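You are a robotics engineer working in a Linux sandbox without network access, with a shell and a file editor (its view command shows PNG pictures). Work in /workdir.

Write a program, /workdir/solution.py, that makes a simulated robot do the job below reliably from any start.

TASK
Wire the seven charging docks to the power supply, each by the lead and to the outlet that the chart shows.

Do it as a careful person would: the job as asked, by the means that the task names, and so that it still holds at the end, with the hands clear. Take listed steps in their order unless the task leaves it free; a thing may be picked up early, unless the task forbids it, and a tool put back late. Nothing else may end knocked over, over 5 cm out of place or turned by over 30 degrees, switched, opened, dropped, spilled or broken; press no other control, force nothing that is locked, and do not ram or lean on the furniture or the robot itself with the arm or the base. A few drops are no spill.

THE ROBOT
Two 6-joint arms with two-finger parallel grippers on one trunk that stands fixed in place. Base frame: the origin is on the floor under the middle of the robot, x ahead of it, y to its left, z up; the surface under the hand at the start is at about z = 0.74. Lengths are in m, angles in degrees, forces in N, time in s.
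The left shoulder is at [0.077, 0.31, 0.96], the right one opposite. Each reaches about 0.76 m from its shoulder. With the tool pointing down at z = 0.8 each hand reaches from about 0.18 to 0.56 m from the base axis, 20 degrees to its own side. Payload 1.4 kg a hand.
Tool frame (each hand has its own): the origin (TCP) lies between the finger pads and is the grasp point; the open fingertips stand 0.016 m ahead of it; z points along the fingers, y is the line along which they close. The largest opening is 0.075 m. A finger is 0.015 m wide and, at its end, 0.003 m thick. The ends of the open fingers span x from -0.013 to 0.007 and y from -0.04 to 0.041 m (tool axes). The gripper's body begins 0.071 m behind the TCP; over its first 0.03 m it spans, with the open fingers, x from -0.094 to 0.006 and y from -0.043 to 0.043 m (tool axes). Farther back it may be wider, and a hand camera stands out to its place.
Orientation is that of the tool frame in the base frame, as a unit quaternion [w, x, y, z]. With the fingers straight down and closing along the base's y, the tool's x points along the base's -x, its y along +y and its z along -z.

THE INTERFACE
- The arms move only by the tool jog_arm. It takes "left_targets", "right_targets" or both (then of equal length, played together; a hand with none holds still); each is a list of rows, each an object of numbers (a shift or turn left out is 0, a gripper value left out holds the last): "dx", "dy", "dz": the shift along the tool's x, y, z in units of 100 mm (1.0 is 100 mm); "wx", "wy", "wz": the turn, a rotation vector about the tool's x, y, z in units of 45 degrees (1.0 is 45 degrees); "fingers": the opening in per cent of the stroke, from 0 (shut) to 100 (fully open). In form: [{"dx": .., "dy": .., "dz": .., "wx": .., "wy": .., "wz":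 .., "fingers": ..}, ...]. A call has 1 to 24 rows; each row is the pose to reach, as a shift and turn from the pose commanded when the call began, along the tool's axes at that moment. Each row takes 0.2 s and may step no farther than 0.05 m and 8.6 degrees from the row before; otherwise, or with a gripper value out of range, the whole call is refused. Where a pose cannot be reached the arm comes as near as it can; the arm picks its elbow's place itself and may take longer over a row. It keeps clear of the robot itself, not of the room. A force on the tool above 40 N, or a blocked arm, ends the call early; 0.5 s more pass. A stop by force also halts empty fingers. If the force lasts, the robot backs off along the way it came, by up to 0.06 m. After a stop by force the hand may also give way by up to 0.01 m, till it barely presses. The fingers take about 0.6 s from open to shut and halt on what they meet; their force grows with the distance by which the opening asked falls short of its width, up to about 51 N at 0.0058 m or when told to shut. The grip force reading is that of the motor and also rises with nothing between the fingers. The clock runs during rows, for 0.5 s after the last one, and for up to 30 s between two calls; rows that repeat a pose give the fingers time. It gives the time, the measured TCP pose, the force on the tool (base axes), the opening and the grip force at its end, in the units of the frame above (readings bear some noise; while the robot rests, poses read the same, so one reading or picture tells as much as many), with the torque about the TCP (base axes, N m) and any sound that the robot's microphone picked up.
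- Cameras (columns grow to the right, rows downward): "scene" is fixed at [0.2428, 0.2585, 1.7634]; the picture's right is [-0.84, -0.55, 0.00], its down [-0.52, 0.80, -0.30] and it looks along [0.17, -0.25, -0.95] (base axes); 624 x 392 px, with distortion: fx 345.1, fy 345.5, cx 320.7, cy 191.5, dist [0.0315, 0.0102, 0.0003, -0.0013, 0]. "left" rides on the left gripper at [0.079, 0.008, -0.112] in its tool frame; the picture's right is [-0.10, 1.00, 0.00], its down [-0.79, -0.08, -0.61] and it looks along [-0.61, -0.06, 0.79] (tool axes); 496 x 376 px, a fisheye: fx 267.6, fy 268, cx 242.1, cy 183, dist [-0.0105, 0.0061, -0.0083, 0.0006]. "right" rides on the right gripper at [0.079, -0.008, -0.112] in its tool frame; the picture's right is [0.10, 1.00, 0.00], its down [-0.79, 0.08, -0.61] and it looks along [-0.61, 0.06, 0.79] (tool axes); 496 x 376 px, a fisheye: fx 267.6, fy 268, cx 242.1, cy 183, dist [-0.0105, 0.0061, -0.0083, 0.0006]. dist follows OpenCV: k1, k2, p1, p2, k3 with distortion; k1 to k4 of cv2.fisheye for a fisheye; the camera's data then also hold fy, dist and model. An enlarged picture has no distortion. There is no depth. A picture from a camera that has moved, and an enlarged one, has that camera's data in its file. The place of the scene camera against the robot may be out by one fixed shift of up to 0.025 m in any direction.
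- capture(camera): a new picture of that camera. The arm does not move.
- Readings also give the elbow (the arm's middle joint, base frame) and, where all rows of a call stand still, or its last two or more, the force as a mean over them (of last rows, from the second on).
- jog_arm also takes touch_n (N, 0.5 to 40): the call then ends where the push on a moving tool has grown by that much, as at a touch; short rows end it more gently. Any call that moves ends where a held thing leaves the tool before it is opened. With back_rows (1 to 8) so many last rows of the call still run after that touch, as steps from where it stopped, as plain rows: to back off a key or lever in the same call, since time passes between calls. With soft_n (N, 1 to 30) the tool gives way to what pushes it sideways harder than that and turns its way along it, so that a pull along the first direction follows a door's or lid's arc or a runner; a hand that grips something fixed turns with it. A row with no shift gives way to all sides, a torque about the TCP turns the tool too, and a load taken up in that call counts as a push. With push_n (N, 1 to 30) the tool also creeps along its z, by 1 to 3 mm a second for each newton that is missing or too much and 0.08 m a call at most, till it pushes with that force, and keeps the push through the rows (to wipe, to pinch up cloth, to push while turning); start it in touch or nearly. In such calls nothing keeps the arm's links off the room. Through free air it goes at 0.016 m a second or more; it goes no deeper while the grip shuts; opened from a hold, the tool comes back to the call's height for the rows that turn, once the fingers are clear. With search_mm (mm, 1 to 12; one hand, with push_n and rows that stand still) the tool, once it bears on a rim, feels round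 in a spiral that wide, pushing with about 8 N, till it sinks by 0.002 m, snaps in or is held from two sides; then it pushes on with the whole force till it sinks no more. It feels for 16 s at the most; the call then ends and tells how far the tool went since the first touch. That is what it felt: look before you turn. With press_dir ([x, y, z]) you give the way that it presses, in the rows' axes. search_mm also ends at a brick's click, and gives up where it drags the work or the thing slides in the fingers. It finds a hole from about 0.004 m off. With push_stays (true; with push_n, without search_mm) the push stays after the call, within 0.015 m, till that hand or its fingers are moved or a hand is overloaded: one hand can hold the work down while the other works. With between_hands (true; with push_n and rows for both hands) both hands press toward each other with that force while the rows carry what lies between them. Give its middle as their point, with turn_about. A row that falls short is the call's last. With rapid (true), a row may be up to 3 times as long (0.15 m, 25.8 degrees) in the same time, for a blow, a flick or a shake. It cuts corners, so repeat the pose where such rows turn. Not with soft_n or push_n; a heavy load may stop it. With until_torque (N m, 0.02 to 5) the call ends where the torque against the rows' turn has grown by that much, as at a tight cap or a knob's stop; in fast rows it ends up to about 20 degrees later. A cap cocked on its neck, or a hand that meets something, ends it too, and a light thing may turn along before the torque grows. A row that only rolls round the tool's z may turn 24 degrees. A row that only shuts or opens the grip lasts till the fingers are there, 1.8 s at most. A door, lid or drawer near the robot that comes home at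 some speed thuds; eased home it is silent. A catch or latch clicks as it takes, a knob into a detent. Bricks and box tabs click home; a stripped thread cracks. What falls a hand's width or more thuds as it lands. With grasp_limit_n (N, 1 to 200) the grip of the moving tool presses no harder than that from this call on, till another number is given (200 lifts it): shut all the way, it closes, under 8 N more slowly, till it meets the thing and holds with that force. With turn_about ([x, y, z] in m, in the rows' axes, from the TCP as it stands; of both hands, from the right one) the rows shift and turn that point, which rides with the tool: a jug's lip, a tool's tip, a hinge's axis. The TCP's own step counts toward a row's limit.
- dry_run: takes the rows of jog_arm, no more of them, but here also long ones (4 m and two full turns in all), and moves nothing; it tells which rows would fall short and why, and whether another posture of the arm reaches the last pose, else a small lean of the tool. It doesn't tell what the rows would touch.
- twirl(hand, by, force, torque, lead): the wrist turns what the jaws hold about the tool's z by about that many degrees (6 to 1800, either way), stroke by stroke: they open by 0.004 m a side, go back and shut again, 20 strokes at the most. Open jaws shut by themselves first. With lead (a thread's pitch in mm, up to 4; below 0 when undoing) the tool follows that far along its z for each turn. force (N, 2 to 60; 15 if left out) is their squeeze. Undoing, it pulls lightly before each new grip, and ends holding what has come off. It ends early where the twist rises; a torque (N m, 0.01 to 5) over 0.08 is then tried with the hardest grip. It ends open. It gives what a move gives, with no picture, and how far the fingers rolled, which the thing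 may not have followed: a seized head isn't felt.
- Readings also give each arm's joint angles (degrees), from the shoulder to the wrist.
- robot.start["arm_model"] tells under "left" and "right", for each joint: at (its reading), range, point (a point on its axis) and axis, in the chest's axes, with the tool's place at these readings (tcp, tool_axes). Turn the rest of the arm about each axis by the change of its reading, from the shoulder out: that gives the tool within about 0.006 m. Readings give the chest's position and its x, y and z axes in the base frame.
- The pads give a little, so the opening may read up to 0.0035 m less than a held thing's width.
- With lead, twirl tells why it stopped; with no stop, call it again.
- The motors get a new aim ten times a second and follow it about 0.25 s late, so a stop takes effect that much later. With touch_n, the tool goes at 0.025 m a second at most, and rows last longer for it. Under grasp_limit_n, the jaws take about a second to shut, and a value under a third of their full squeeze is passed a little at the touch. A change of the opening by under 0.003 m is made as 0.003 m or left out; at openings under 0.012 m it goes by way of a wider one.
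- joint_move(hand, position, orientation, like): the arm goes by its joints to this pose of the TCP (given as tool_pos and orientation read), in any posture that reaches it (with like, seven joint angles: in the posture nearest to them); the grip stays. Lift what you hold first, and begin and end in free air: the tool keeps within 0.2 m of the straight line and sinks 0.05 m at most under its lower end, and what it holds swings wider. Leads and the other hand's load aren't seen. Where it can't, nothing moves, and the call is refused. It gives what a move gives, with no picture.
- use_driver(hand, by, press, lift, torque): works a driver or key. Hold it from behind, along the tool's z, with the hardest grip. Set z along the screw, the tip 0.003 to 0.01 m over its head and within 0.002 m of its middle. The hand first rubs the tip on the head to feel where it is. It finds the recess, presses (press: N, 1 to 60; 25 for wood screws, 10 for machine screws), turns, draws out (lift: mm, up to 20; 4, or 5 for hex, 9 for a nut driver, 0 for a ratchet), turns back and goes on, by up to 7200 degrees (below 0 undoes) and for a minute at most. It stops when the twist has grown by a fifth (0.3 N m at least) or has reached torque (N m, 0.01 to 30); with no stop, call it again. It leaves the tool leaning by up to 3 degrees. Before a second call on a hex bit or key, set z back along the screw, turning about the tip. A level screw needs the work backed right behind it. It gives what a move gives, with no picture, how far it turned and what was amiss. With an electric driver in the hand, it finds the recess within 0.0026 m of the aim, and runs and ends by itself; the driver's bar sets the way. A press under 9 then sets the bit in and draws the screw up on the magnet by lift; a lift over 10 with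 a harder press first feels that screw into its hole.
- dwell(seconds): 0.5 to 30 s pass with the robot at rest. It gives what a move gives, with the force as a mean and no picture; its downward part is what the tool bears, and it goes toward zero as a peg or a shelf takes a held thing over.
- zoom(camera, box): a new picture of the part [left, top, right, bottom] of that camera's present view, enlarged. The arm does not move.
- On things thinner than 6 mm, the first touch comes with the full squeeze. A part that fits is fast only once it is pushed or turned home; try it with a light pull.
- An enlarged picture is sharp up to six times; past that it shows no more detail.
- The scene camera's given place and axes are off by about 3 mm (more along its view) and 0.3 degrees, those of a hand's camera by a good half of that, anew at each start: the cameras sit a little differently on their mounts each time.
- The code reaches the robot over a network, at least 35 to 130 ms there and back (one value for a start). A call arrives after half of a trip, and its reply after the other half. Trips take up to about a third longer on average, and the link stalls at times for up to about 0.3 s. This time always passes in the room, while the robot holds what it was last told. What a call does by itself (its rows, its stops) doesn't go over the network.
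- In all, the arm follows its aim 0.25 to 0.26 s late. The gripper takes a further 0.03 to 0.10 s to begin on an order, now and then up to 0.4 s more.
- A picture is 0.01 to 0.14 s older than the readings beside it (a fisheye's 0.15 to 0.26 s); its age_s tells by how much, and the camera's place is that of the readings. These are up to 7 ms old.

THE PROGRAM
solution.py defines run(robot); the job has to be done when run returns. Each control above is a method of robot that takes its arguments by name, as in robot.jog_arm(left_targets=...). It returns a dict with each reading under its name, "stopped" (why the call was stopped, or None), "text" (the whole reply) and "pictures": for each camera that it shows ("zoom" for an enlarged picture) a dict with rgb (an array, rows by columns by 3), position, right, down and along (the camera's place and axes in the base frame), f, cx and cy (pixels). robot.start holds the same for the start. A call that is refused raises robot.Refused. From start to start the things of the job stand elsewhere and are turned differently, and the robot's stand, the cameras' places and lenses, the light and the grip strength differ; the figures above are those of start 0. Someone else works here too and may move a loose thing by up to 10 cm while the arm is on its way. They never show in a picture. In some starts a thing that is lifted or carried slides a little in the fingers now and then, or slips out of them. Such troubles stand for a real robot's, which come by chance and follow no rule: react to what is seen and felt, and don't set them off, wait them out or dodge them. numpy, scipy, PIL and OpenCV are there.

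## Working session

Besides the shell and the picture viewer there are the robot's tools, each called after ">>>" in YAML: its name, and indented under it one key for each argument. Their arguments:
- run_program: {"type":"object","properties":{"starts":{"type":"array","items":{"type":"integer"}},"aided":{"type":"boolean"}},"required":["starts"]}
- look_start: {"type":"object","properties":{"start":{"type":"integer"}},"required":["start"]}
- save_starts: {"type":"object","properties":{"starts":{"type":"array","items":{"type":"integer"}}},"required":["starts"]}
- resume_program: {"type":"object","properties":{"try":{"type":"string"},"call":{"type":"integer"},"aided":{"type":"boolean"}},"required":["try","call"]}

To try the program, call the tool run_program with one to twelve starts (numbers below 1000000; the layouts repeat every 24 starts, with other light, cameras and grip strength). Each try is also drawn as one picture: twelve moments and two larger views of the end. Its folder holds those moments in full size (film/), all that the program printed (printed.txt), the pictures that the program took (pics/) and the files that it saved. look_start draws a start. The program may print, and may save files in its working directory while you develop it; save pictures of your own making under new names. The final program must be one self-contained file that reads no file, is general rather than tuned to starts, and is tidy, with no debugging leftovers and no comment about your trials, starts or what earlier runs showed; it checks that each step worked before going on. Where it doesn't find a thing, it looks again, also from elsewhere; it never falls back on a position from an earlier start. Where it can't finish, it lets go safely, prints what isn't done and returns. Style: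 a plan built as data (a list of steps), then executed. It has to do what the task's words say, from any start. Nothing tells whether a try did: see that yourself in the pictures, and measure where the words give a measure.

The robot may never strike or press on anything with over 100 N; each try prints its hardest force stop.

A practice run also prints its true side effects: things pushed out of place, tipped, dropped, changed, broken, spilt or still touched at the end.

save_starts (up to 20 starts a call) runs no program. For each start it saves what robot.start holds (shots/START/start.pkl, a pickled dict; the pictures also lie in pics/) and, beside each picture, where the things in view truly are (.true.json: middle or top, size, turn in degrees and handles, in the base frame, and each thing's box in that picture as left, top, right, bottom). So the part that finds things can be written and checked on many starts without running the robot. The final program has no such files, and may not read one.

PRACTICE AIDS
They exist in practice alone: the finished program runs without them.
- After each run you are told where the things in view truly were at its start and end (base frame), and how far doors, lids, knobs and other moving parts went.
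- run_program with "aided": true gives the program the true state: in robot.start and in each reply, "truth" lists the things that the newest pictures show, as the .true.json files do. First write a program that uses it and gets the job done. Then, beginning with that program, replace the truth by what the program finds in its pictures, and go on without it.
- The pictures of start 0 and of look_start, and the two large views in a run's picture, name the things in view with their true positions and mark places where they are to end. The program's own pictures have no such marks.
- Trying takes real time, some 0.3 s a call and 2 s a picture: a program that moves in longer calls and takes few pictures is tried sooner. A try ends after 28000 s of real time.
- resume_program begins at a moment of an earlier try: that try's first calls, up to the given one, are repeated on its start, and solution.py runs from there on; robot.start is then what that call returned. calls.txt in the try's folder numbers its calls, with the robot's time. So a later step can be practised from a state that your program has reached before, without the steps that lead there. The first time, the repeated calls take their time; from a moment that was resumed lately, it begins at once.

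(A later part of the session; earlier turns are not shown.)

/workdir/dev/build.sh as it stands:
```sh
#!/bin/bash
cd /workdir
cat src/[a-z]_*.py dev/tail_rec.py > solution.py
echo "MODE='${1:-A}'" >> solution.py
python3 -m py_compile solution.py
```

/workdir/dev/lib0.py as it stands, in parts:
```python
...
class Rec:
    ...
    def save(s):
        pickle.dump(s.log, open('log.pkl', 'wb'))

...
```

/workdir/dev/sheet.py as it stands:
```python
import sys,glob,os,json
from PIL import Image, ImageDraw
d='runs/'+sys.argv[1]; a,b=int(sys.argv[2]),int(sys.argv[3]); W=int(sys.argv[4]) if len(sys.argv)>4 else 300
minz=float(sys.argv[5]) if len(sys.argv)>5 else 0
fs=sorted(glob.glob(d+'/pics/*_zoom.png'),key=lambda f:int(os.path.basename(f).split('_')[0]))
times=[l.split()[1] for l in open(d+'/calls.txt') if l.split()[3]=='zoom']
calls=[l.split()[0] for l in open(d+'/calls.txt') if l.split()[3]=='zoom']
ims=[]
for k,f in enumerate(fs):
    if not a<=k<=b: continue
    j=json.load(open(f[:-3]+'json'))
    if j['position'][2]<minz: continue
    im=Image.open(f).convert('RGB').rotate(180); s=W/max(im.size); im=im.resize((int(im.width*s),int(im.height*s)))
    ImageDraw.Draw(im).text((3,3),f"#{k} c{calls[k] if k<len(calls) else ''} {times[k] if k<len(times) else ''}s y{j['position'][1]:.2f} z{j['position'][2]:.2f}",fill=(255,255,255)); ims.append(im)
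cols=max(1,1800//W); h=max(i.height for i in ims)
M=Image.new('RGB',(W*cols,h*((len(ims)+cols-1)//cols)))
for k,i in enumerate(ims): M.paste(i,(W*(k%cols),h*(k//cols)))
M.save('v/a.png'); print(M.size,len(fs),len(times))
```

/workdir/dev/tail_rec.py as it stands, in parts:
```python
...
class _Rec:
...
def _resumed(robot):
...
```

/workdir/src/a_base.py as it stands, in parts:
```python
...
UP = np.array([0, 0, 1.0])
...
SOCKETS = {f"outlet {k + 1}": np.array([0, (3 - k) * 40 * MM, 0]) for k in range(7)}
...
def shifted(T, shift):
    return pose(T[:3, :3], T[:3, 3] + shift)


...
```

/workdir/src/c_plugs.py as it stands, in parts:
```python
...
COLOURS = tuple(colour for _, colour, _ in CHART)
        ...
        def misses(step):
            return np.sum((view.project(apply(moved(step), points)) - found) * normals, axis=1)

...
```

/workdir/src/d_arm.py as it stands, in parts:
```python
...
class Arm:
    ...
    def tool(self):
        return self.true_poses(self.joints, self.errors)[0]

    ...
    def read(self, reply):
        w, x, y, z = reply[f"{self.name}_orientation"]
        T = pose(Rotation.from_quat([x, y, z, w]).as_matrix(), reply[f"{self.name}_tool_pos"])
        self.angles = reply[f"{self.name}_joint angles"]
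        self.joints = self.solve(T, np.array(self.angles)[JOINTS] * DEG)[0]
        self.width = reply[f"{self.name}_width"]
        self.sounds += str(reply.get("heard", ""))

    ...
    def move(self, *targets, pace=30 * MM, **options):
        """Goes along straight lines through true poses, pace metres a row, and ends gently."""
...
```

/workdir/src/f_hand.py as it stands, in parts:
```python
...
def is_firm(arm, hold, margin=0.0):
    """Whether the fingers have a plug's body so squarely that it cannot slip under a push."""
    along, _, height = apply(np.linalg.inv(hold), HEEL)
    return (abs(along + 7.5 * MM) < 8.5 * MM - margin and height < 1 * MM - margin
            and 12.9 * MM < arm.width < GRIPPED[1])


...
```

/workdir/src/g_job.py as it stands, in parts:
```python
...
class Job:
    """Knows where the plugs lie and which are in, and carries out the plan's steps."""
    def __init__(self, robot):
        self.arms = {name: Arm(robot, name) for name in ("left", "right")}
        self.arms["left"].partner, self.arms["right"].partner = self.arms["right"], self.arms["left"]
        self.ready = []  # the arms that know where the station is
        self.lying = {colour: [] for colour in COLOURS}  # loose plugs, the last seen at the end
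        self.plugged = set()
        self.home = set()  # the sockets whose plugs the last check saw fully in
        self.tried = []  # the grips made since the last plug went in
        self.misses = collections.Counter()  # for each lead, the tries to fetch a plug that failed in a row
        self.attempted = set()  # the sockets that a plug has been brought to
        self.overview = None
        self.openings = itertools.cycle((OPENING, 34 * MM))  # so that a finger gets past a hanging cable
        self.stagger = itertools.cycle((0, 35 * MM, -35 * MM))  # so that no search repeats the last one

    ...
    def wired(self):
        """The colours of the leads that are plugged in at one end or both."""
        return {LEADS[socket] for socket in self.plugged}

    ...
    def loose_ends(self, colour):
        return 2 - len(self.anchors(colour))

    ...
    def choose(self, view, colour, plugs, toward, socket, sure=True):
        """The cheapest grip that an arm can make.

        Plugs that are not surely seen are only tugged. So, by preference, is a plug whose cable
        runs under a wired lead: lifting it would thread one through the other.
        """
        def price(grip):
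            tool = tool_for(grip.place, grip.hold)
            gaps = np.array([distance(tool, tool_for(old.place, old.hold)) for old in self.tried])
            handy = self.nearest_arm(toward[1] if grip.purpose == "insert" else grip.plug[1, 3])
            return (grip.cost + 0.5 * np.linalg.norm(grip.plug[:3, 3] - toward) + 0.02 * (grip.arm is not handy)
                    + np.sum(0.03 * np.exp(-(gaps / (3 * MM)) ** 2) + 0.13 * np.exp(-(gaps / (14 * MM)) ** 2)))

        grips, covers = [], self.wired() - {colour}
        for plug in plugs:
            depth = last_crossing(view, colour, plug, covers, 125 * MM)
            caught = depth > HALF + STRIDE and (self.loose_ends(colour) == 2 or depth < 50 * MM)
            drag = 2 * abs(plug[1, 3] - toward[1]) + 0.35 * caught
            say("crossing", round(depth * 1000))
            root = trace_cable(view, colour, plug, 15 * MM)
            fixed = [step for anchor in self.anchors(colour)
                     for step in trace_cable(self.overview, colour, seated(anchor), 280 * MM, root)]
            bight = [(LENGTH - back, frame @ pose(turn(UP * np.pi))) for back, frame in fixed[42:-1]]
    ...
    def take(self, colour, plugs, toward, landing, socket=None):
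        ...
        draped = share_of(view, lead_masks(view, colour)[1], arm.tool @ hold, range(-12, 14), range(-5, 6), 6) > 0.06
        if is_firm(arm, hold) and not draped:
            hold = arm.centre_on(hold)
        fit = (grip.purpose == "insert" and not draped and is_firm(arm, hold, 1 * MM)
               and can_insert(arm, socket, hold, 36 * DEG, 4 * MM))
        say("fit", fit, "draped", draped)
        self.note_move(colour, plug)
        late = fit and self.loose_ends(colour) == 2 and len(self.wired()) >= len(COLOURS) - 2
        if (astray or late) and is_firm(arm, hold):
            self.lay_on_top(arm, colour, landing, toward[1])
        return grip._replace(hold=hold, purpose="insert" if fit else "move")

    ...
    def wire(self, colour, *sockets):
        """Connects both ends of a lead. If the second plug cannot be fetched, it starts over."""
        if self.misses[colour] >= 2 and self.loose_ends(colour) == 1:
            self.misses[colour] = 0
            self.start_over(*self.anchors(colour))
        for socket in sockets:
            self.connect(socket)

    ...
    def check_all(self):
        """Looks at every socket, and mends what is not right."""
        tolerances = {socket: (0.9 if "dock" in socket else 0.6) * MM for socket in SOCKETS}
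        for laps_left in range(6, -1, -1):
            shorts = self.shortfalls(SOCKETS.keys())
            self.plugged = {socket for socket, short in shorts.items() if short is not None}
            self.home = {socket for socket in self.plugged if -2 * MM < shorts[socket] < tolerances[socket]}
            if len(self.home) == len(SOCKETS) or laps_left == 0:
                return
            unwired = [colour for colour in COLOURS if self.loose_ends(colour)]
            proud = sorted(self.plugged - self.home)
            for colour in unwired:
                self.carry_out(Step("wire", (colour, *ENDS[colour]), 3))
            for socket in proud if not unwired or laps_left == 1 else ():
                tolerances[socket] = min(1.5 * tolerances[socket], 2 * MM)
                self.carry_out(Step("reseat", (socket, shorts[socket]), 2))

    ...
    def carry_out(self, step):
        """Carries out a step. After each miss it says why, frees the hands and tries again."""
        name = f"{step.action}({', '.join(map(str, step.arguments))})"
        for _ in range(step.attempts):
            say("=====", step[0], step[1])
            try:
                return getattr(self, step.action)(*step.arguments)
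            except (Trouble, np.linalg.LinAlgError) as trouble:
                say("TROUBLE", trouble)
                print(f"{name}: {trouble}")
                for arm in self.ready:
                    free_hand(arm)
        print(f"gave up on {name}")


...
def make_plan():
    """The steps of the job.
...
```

View /workdir/v/b.png

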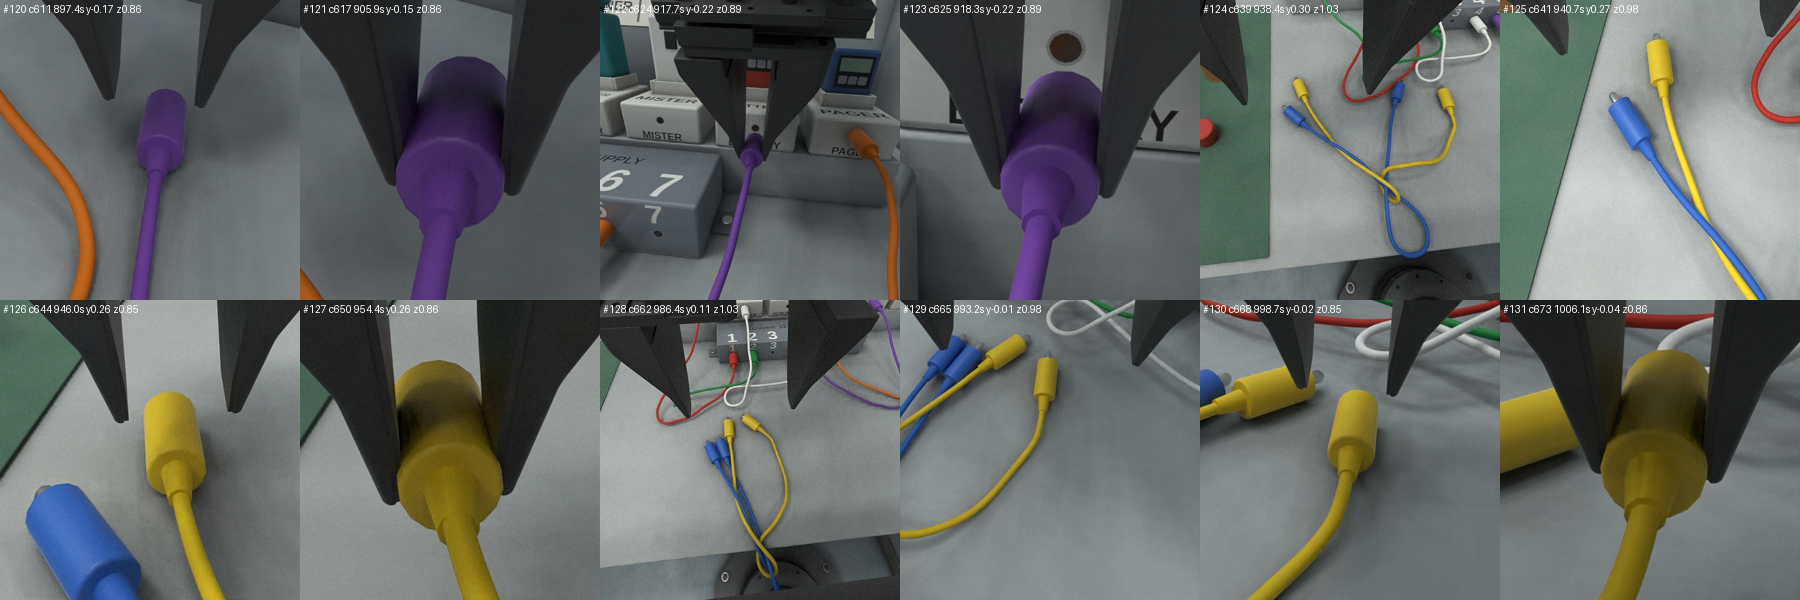

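View /workdir/v/a.png

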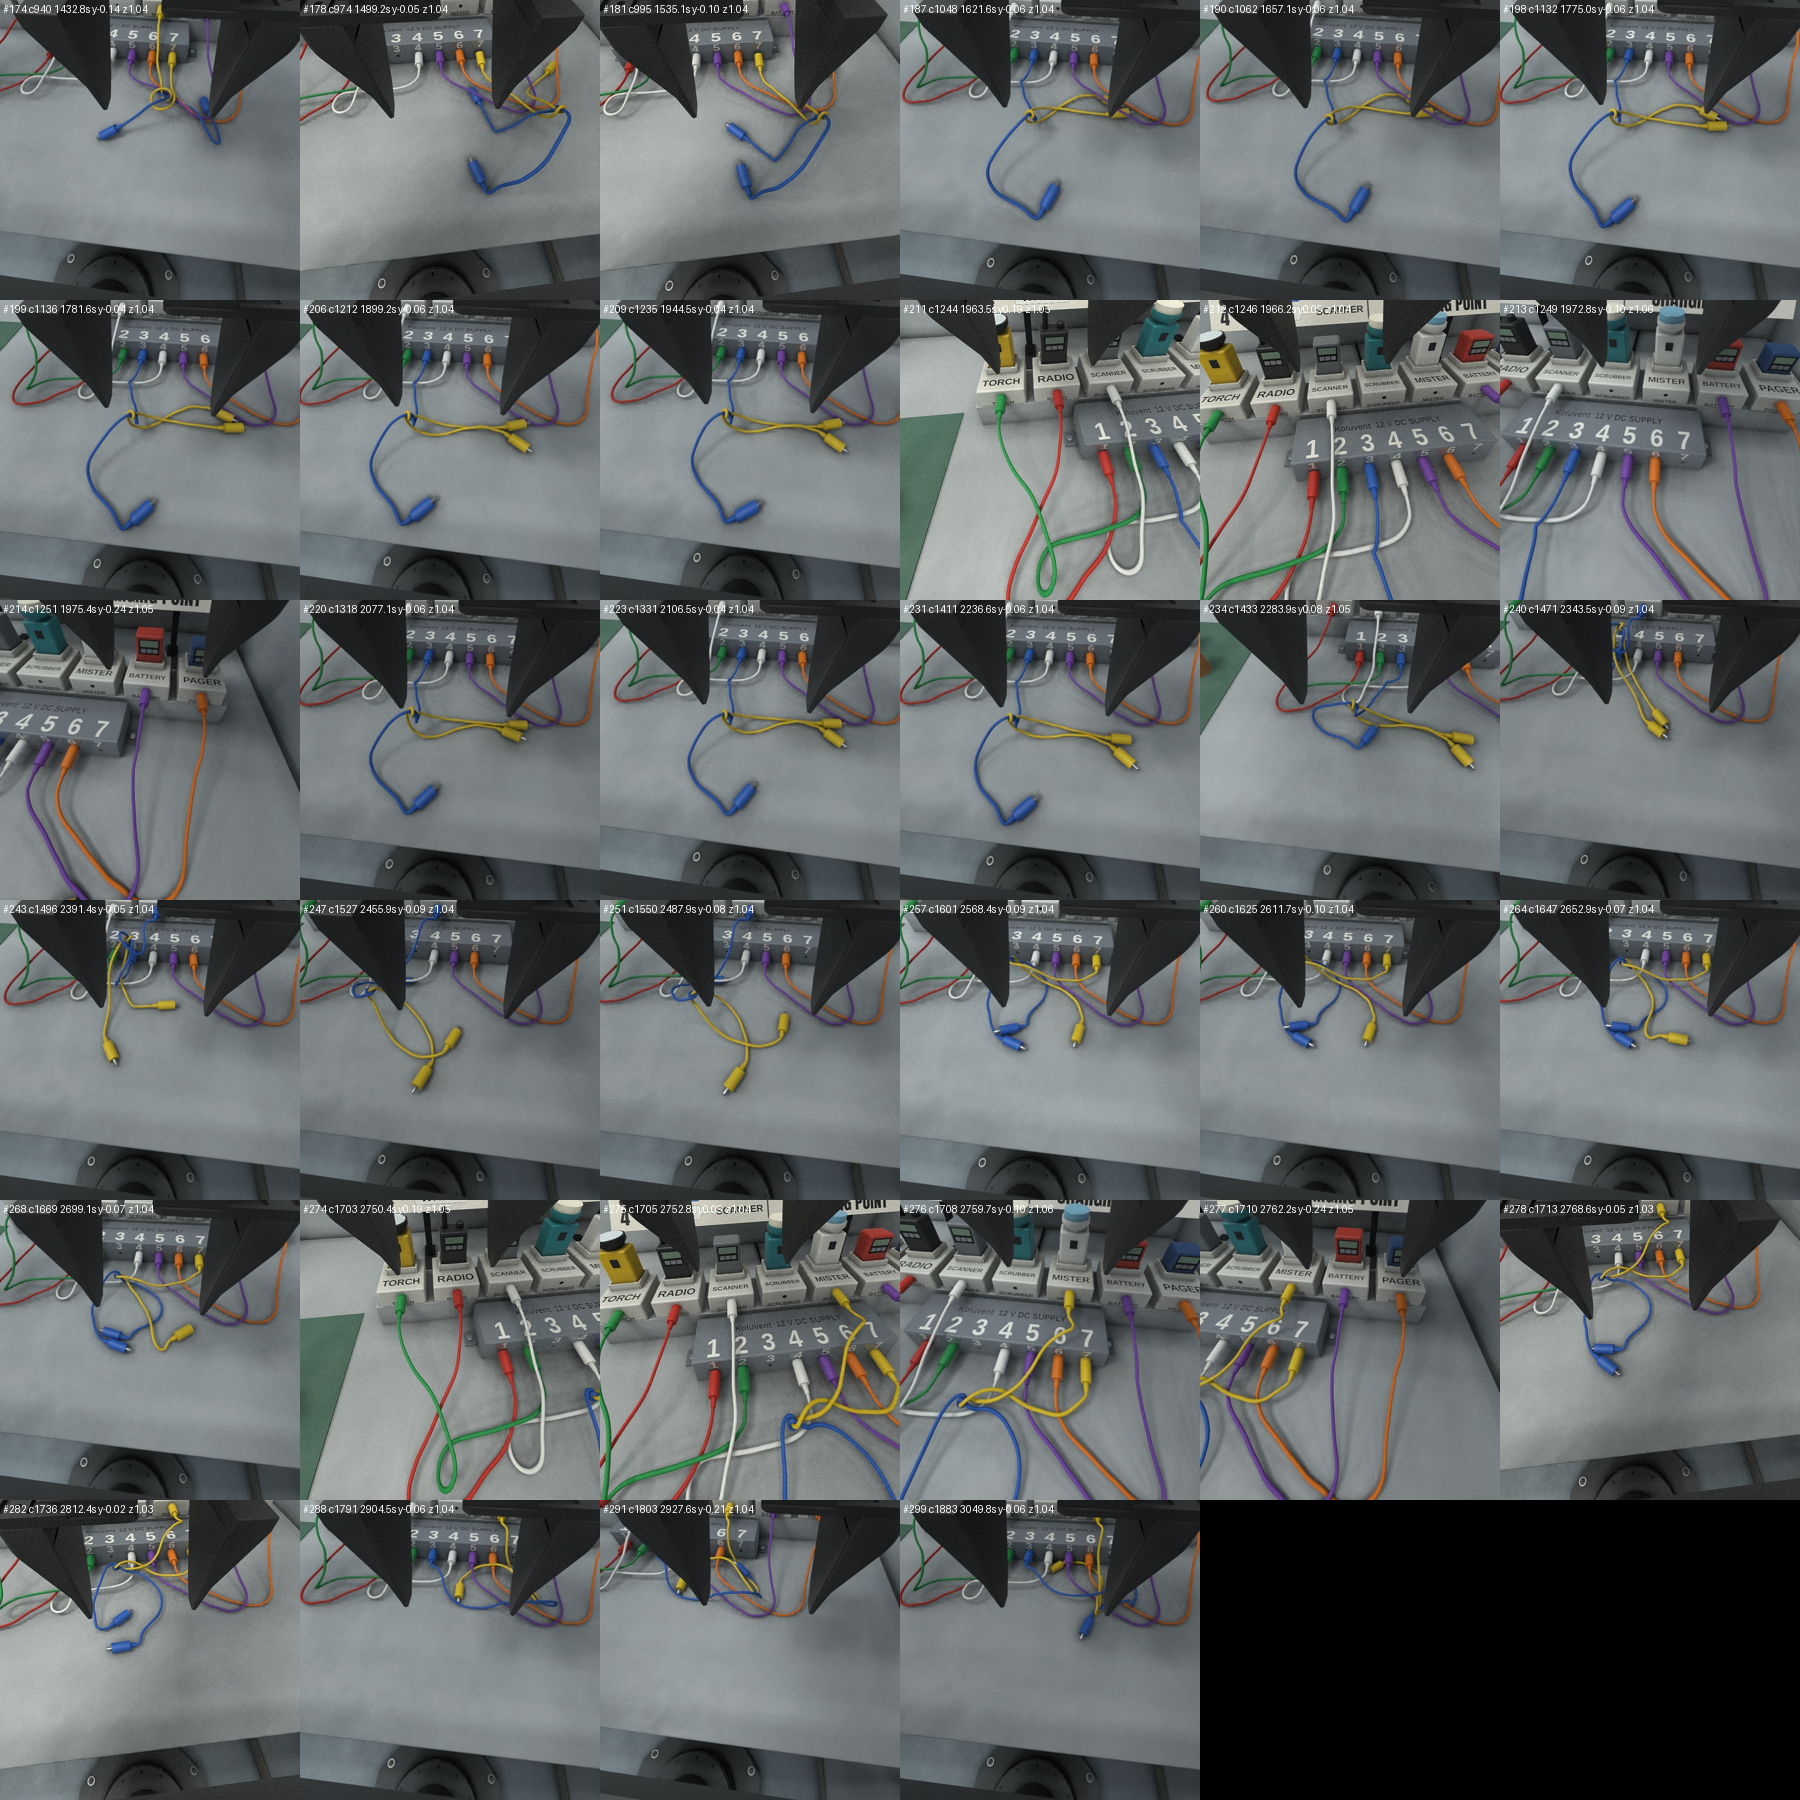

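```bash
cd /workdir; python3 dev/sheet.py 030_start199 8 100 300 0.97
```

```text
(1800, 2400) 388 388
```

View /workdir/v/a.png

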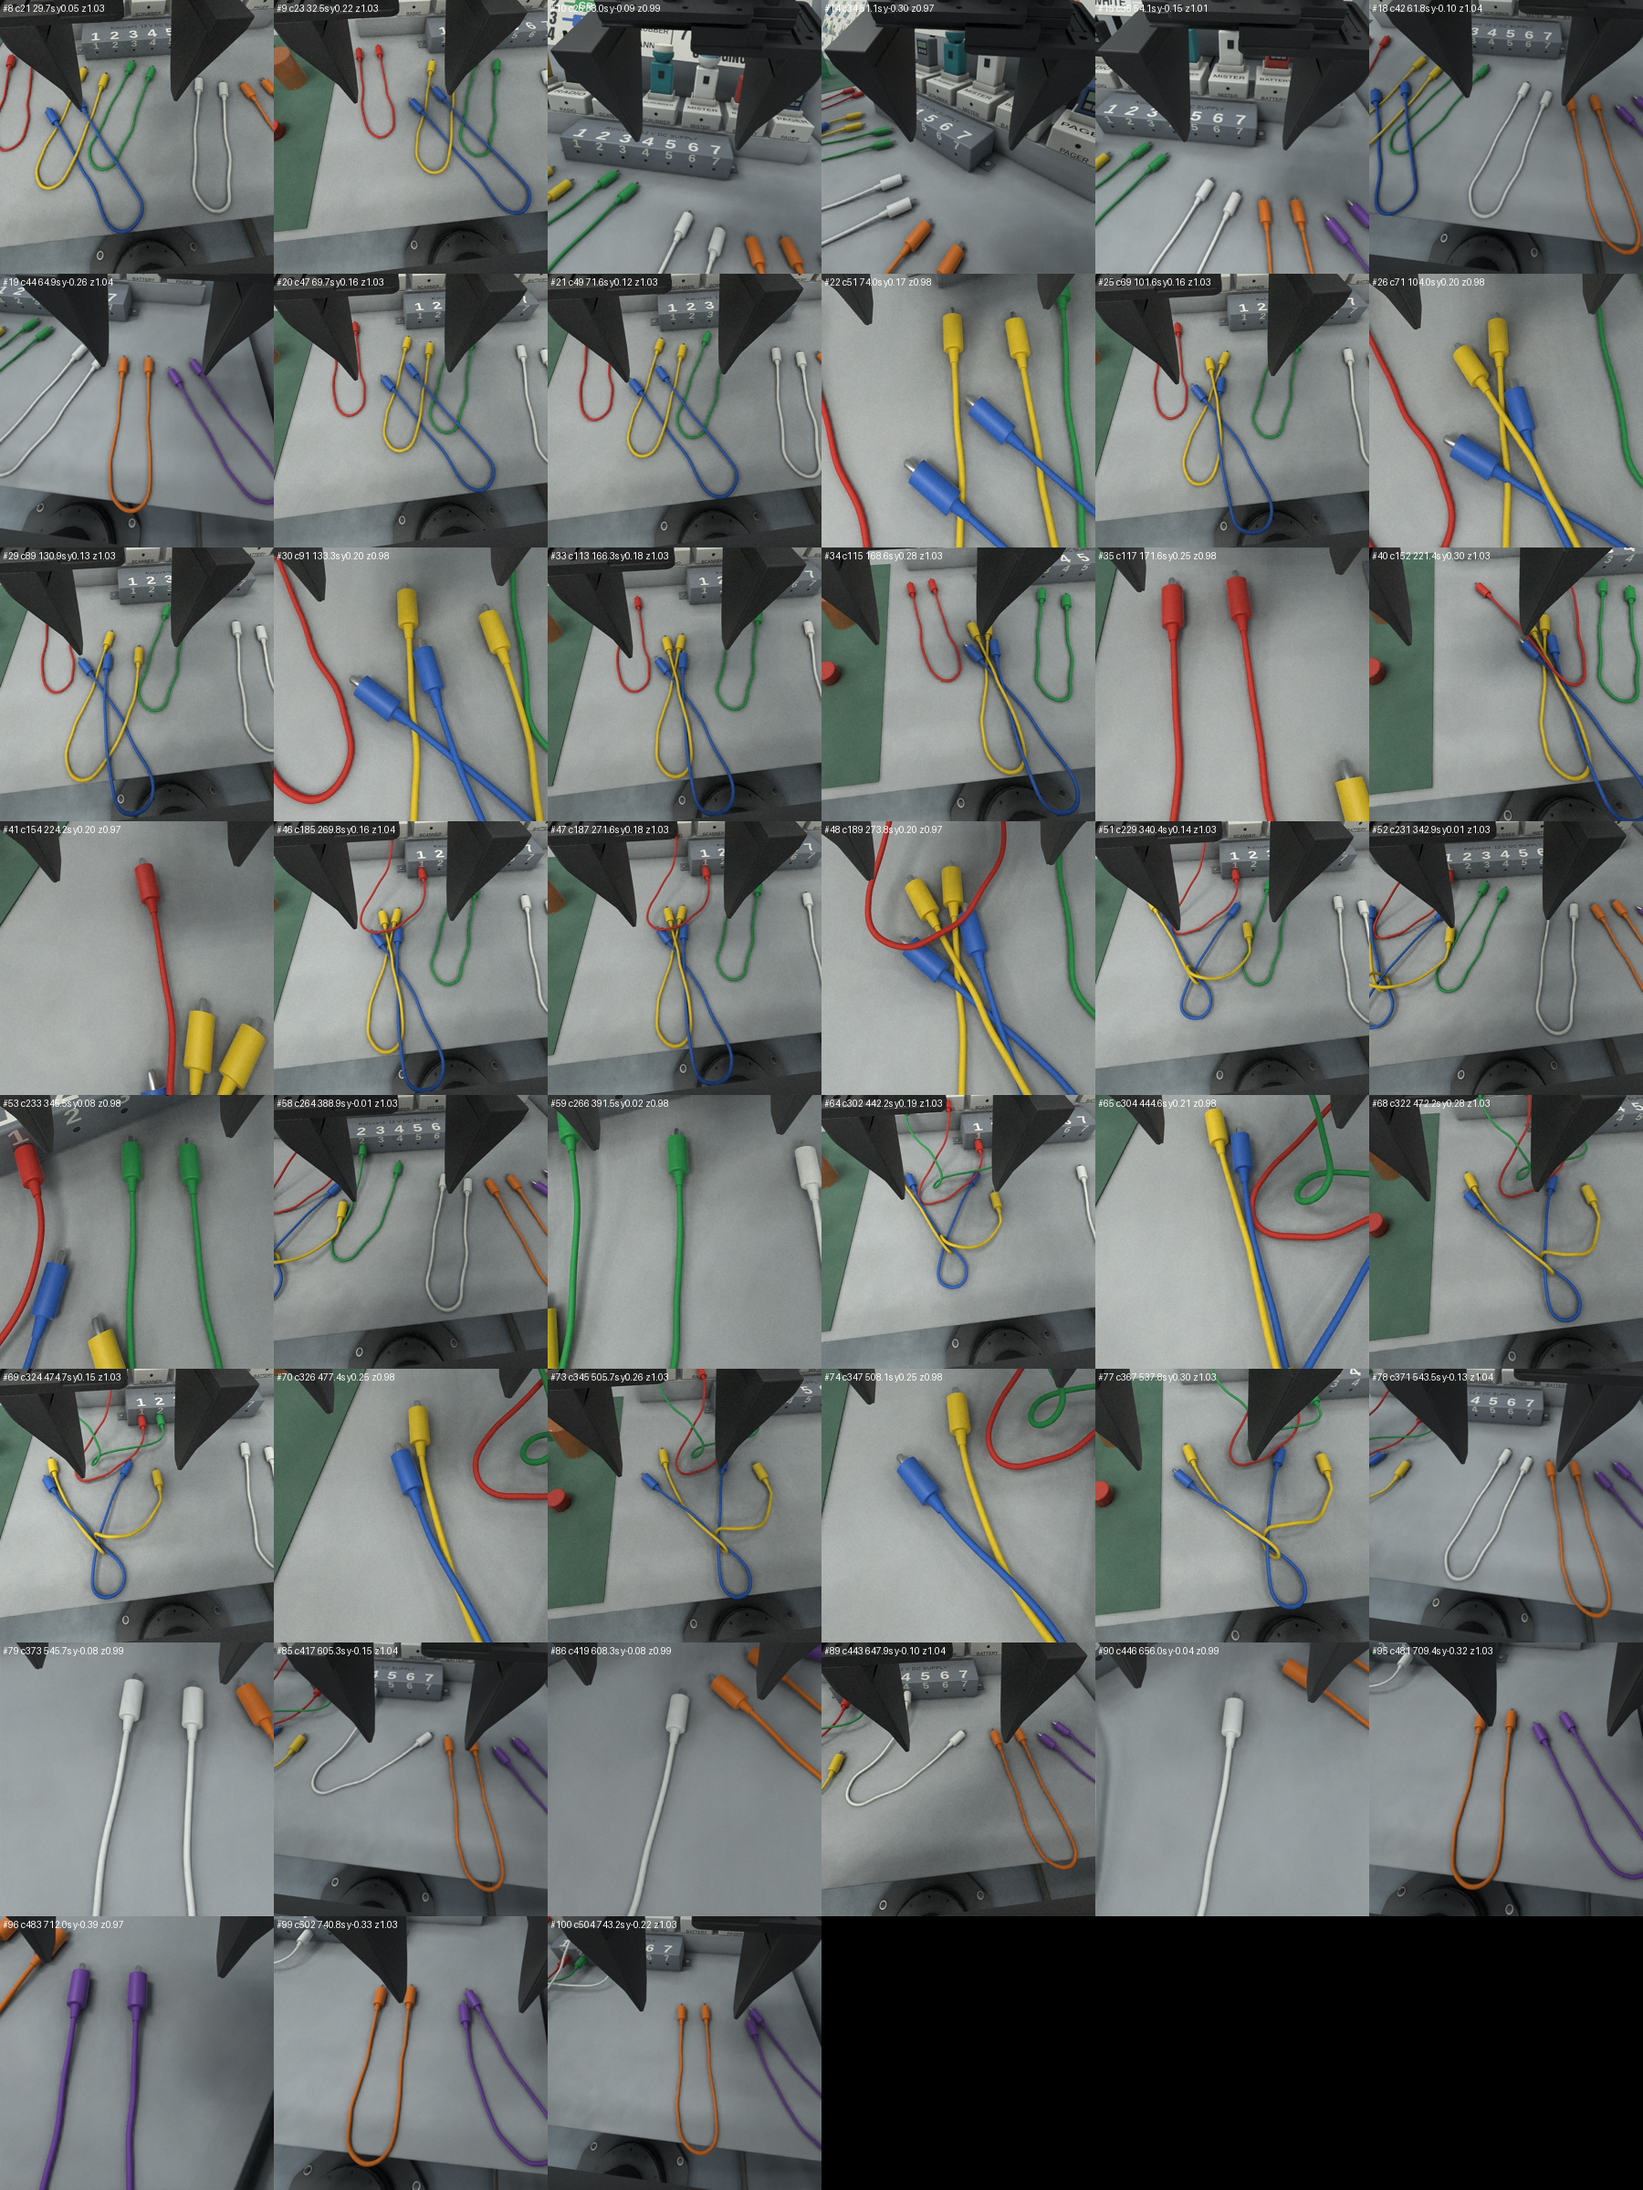

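```bash
cd /workdir; cat dev/tail_rec.py; python3 - <<'E'
import glob,os,json
from PIL import Image, ImageDraw
ds={}
for d in sorted(glob.glob('runs/029_*')+glob.glob('runs/030_*')): ds[int(d.split('start')[1])%24]=d
W=300;M=Image.new('RGB',(W*6,W*4))
for L,d in sorted(ds.items()):
    fs=sorted(glob.glob(d+'/pics/*_zoom.png'),key=lambda f:int(os.path.basename(f).split('_')[0]))
    c=[f for f in fs[:26] if json.load(open(f[:-3]+'json'))['position'][2]>1.02 and json.load(open(f[:-3]+'json'))['along'][2]<-0.7]
    f=c[5] if len(c)>5 else c[-1]
    im=Image.open(f).convert('RGB').rotate(180); w,h=im.size; im=im.crop((w*.1,h*.1,w*.9,h*.9)).resize((W,W))
    ImageDraw.Draw(im).text((3,3),f"L{L} {d[5:]} {open(d+'/calls.txt').readlines()[-1].split()[1]}",fill=(255,255,255)); M.paste(im,(W*(L%6),W*(L//6)))
M.save('v/a.png')
E
for r in 026 027 028; do for d in runs/${r}_*; do python3 - $d <<'P'
import sys,re,collections
c=collections.Counter();cur=None
for l in open(sys.argv[1]+'/printed.txt'):
    m=re.search(r"===== (wire|move_back) \('(\w+)'",l)
    if m: cur=m[2]
    if 'draw out' in l: c[cur]+=1
print(sys.argv[1][5:],int(sys.argv[1].split('start')[1])%24,dict(c))
P
done; done
```

```text
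# ---- development recorder
import pickle as _pickle, time as _time, traceback as _tb
np.set_printoptions(suppress=True, precision=2, linewidth=170)
_LOG = {"calls": [], "views": []}
class _Rec:
    def __init__(s, robot):
        s.r = robot; s.start = robot.start; s.Refused = robot.Refused
    def __getattr__(s, n):
        def f(**k):
            t = _time.time()
            r = getattr(s.r, n)(**k)
            _LOG["calls"].append((n, k, {a: b for a, b in r.items() if a != "pictures"}, _time.time() - t))
            return r
        return f
_look = Arm.look
def _rec_look(self, *a, **k):
    v = _look(self, *a, **k)
    import sys
    d = dict(hand=self.name, camera0=v.camera.copy(), tool=self.tool, focal=v.focal, centre=v.centre, n=len(_LOG["calls"]), width=self.width,
             tag="/".join(sys._getframe(i).f_code.co_name for i in (3, 2, 1)), view=v)
    for old in _LOG["views"][-8:-7]:
        if "view" in old: old["camera"] = old.pop("view").camera
    _LOG["views"].append(d)
    return v
Arm.look = _rec_look
def say(*a):
    print(f"[c{len(_LOG['calls'])} v{len(_LOG['views']) - 1}]", *a)
_run = run
def run(robot):
    global MODE
    MODE = MODE[int(round(robot.start["left_tool_pos"][0] * 1e4)) % len(MODE)]
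    print("MODE", MODE)
    t = _time.time()
    try:
        if robot.start["time_s"] > 1:
            _resumed(robot)
        else:
            _run(_Rec(robot))
    finally:
        for d in _LOG["views"]:
            if "view" in d: d["camera"] = d.pop("view").camera
        _pickle.dump(_LOG, open("log.pkl", "wb"))
        print("real time", round(_time.time() - t), "in calls", round(sum(c[3] for c in _LOG["calls"])))
def pitch_of(T):
    return np.arcsin(np.clip(T[2, 0], -1, 1))


def show(p):
    return "(%.1f %.1f %.1f h%.1f p%.1f)" % (*(p[:3, 3] * 1000), heading_of(p) / DEG, pitch_of(p) / DEG)

def _resumed(robot):
    import glob
    d = min((_pickle.load(open(f, "rb")) for f in glob.glob("/workdir/dev/resume_*.pkl")), key=lambda d: abs(d["time"] - robot.start["time_s"]))
    print("resumed", d["time"], robot.start["time_s"])
    rec = _Rec(robot); now = robot.start; rec.start = d["start"]
    job = Job(rec)
    for name, arm in job.arms.items():
        arm.errors, arm.sightings = d["arms"][name]; arm.read(now); job.ready.append(arm)
    job.plugged = set(d["plugged"])
    for colour in COLOURS:
        if job.loose_ends(colour) == 1 and "O" in MODE: job.misses[colour] = 2
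    plan = make_plan()
    first = min(k for k, step in enumerate(plan) if step[0] == "wire" and job.loose_ends(step[1][0]))
    for step in plan[first:]:
        trouble = job.carry_out(step)
        if trouble:
            print("not done:", *step, "-", trouble)
026_start144 0 {'yellow': 1, 'blue': 1}
026_start145 1 {'yellow': 1, 'blue': 1}
026_start146 2 {'purple': 1, 'yellow': 1, 'blue': 1}
026_start147 3 {'yellow': 1, 'blue': 1}
026_start149 5 {'yellow': 1, 'blue': 2}
026_start152 8 {'yellow': 1, 'blue': 1}
026_start153 9 {'yellow': 1, 'blue': 1}
026_start157 13 {'yellow': 2, 'blue': 1, 'purple': 1}
026_start158 14 {'purple': 1, 'orange': 1, 'yellow': 1, 'blue': 1}
026_start161 17 {'yellow': 1, 'blue': 1}
026_start163 19 {'purple': 1, 'yellow': 1, 'blue': 1}
026_start166 22 {'yellow': 2, 'blue': 1}
027_start148 4 {'yellow': 1, 'blue': 1}
027_start150 6 {'yellow': 1, 'blue': 1}
027_start151 7 {'yellow': 1, 'blue': 1}
027_start154 10 {'yellow': 1, 'blue': 1}
027_start155 11 {'yellow': 1, 'blue': 1}
027_start156 12 {'white': 1, 'blue': 1, 'purple': 6}
027_start159 15 {'purple': 1, 'yellow': 1, 'blue': 1}
027_start160 16 {'yellow': 1, 'blue': 1}
027_start162 18 {'yellow': 1, 'blue': 1}
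027_start164 20 {'yellow': 1, 'blue': 1}
027_start165 21 {'yellow': 2, 'blue': 1}
027_start181 13 {'yellow': 1, 'blue': 1}
028_start156 12 {'yellow': 1, 'blue': 1}
028_start168 0 {'yellow': 1, 'blue': 1}
028_start169 1 {'yellow': 1, 'blue': 2}
028_start170 2 {'purple': 1, 'yellow': 1, 'blue': 3}
028_start171 3 {'yellow': 1, 'blue': 1}
028_start172 4 {'yellow': 1, 'blue': 1}
028_start173 5 {'yellow': 1, 'blue': 1}
028_start174 6 {'purple': 1, 'yellow': 1, 'blue': 1}
028_start175 7 {'yellow': 1, 'blue': 1}
028_start176 8 {'yellow': 1, 'blue': 1}
028_start177 9 {'yellow': 1, 'blue': 1}
028_start178 10 {'purple': 1, 'yellow': 1, 'blue': 1}
```

View /workdir/v/a.png

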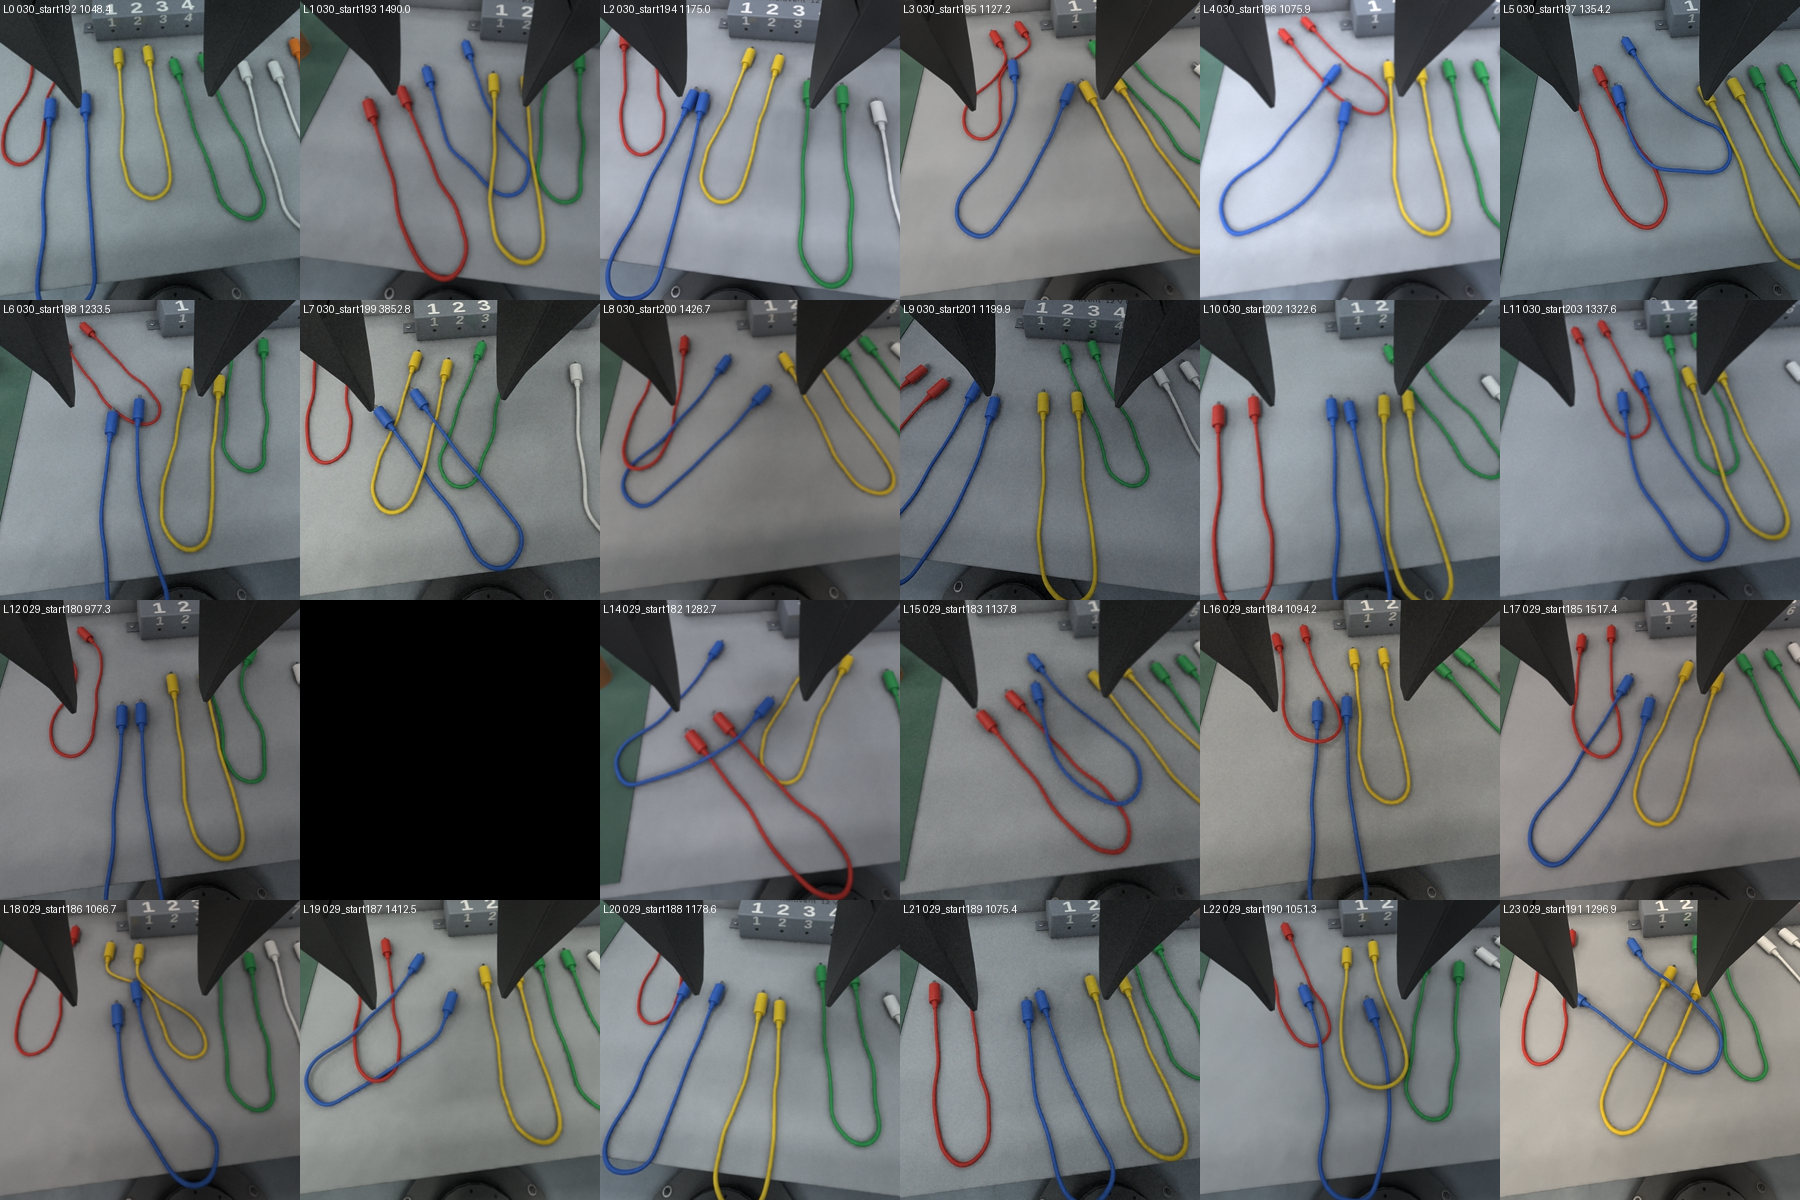

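```bash
cd /workdir; cp -r src src_old30; python3 - <<'E'
p='src/g_job.py'
s=open(p).read()
def rep(a,b):
    global s
    assert s.count(a)==1,(s.count(a),a)
    s=s.replace(a,b)
rep('''        self.overview = None
''','''        self.lifting = True  # whether whole leads may be lifted, which pulls out a lead knotted to them
        self.overview = None
''')
rep('''        Plugs that are not surely seen are only tugged. So, by preference, is a plug whose cable
        runs under a wired lead: lifting it would thread one through the other.
''','''        Plugs that are not surely seen are only tugged. So, by preference, is a plug whose cable
        runs under a wired lead, or under any lead if it is not bound for a socket but for the back
        of the table: lifting it would thread one through the other.
''')
rep('''        grips, covers = [], self.wired() - {colour}
''','''        grips, covers = [], (self.wired() if socket else set(COLOURS)) - {colour}
''')
rep("if (astray or late) and is_firm(arm, hold):","if (astray or late) and self.lifting and is_firm(arm, hold):")
rep("if self.misses[colour] >= 2 and self.loose_ends(colour) == 1:","if self.misses[colour] >= 2 and self.loose_ends(colour) == 1 and self.lifting:")
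rep('''            proud = sorted(self.plugged - self.home)
''','''            proud = sorted(self.plugged - self.home)
            self.lifting = laps_left == 3
''')
rep('''        name = f"{step.action}({', '.join(map(str, step.arguments))})"
''','''        name = " ".join((step.action, *step.arguments[:1]))
''')
rep('''print(f"{name}: {trouble}")''','''print(f"{name}: {trouble}")''')
open(p,'w').write(s)

p='dev/tail_rec.py'
s=open(p).read()
s=s[:s.index("def _resumed(robot):")]+'''def _resumed(robot):
    rec = _Rec(robot); now = robot.start; rec.start = _pickle.load(open("/workdir/shots/199/start.pkl", "rb"))
    job = Job(rec)
    for name, arm in job.arms.items():
        arm.read(now)
    for name, arm in job.arms.items():
        arm.move(shifted(arm.tool, UP * max(0, 0.95 - arm.tool[2, 3])))
    for step in make_plan():
        if step.action in ("get_bearings", "check_all", "finish"):
            job.carry_out(step)
    print(len(job.home), "of 14", set(SOCKETS) - job.home)
'''
open(p,'w').write(s)
E
dev/build.sh B; sed -n 1236,1246p runs/030_start199/calls.txt
```

```text
1236 1948.0 s jog_arm
1237 1948.0 s zoom
1238 1954.8 s jog_arm
1239 1955.6 s joint_move
1240 1957.0 s jog_arm
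1241 1960.0 s jog_arm
1242 1960.8 s joint_move
1243 1963.5 s jog_arm
1244 1963.5 s zoom
1245 1966.1 s jog_arm
1246 1966.2 s zoom
```

>>> save_starts:
  starts: [199]

```text
shots/199: start.pkl, pics/000_scene.true.json, pics/000_right.true.json, pics/000_left.true.json
```

>>> resume_program:
  try: "030_start199"
  call: 1243

```text
start 199: the program ran to its end; ended at 2077 s after 86 calls; force stops 1, the hardest at 40 N; side effects: none; picture: runs/032_start199/film.png
truly, at the start (base frame, m): red lead middle [0.391, 0.255, 0.743]; red plug middle [0.501, 0.293, 0.747], turned 97.0 degrees; red plug middle [0.507, 0.247, 0.747], turned 97.0 degrees; blue lead middle [0.268, 0.097, 0.744]; blue plug middle [0.356, 0.178, 0.747], turned 124.0 degrees; blue plug middle [0.379, 0.132, 0.748], turned 117.0 degrees; yellow lead middle [0.328, 0.147, 0.744]; yellow plug middle [0.447, 0.134, 0.747], turned 72.0 degrees; yellow plug middle [0.426, 0.089, 0.747], turned 73.0 degrees; green lead middle [0.344, 0.063, 0.743]; green plug middle [0.458, 0.032, 0.747], turned 64.0 degrees; green plug middle [0.437, -0.008, 0.747], turned 64.0 degrees; white lead middle [0.282, -0.08, 0.743]; white plug middle [0.398, -0.098, 0.747], turned 70.0 degrees; white plug middle [0.383, -0.141, 0.747], turned 70.0 degrees; orange lead middle [0.265, -0.222, 0.743]
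truly, at the end (base frame, m): red lead middle [0.423, 0.174, 0.773]; red plug middle [0.555, 0.16, 0.819], turned 89.0 degrees; red plug middle [0.479, 0.101, 0.764], turned 89.0 degrees; blue lead middle [0.325, 0.026, 0.767]; blue plug middle [0.481, 0.02, 0.764], turned 89.0 degrees; blue plug middle [0.225, -0.027, 0.748], turned 32.0 degrees; yellow lead middle [0.34, -0.041, 0.757]; yellow plug middle [0.324, -0.146, 0.748], turned 139.0 degrees; yellow plug middle [0.355, -0.146, 0.748], turned 16.0 degrees; green lead middle [0.434, 0.174, 0.781]; green plug middle [0.481, 0.061, 0.764], turned 89.0 degrees; green plug middle [0.556, 0.25, 0.819], turned 90.0 degrees; white lead middle [0.436, 0.066, 0.77]; white plug middle [0.481, -0.02, 0.764], turned 89.0 degrees; white plug middle [0.556, 0.07, 0.819], turned 90.0 degrees; orange lead middle [0.424, -0.217, 0.768]
MODE B
[c4 v-1] ===== get_bearings ('left',)
[c12 v3] TROUBLE the left hand does not find the power supply
get_bearings left: the left hand does not find the power supply
[c12 v3] ===== get_bearings ('left',)
[c20 v7] TROUBLE the left hand does not find the power supply
get_bearings left: the left hand does not find the power supply
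[c20 v7] ===== get_bearings ('left',)
[c28 v11] TROUBLE the left hand does not find the power supply
get_bearings left: the left hand does not find the power supply
[c28 v11] ===== get_bearings ('left',)
[c36 v15] TROUBLE the left hand does not find the power supply
get_bearings left: the left hand does not find the power supply
[c36 v15] ===== get_bearings ('left',)
[c44 v19] TROUBLE the left hand does not find the power supply
get_bearings left: the left hand does not find the power supply
gave up on get_bearings left
[c44 v19] ===== get_bearings ('right',)
[c53 v23] TROUBLE the right hand does not find the power supply
get_bearings right: the right hand does not find the power supply
[c53 v23] ===== get_bearings ('right',)
[c61 v27] TROUBLE the right hand does not find the power supply
get_bearings right: the right hand does not find the power supply
[c61 v27] ===== get_bearings ('right',)
[c69 v31] TROUBLE the right hand does not find the power supply
get_bearings right: the right hand does not find the power supply
[c69 v31] ===== get_bearings ('right',)
[c77 v35] TROUBLE the right hand does not find the power supply
get_bearings right: the right hand does not find the power supply
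[c77 v35] ===== get_bearings ('right',)
[c85 v39] TROUBLE the right hand does not find the power supply
get_bearings right: the right hand does not find the power supply
gave up on get_bearings right
[c85 v39] ===== check_all ()
[c85 v39] TROUBLE neither hand has found the station
check_all: neither hand has found the station
[c85 v39] ===== check_all ()
[c85 v39] TROUBLE neither hand has found the station
check_all: neither hand has found the station
[c85 v39] ===== check_all ()
[c85 v39] TROUBLE neither hand has found the station
check_all: neither hand has found the station
gave up on check_all
[c85 v39] ===== finish ()
0 of 14 {'outlet 1', 'torch dock', 'radio dock', 'scrubber dock', 'outlet 4', 'outlet 3', 'scanner dock', 'pager dock', 'outlet 6', 'battery dock', 'mister dock', 'outlet 7', 'outlet 2', 'outlet 5'}
real time 122 in calls 106
```

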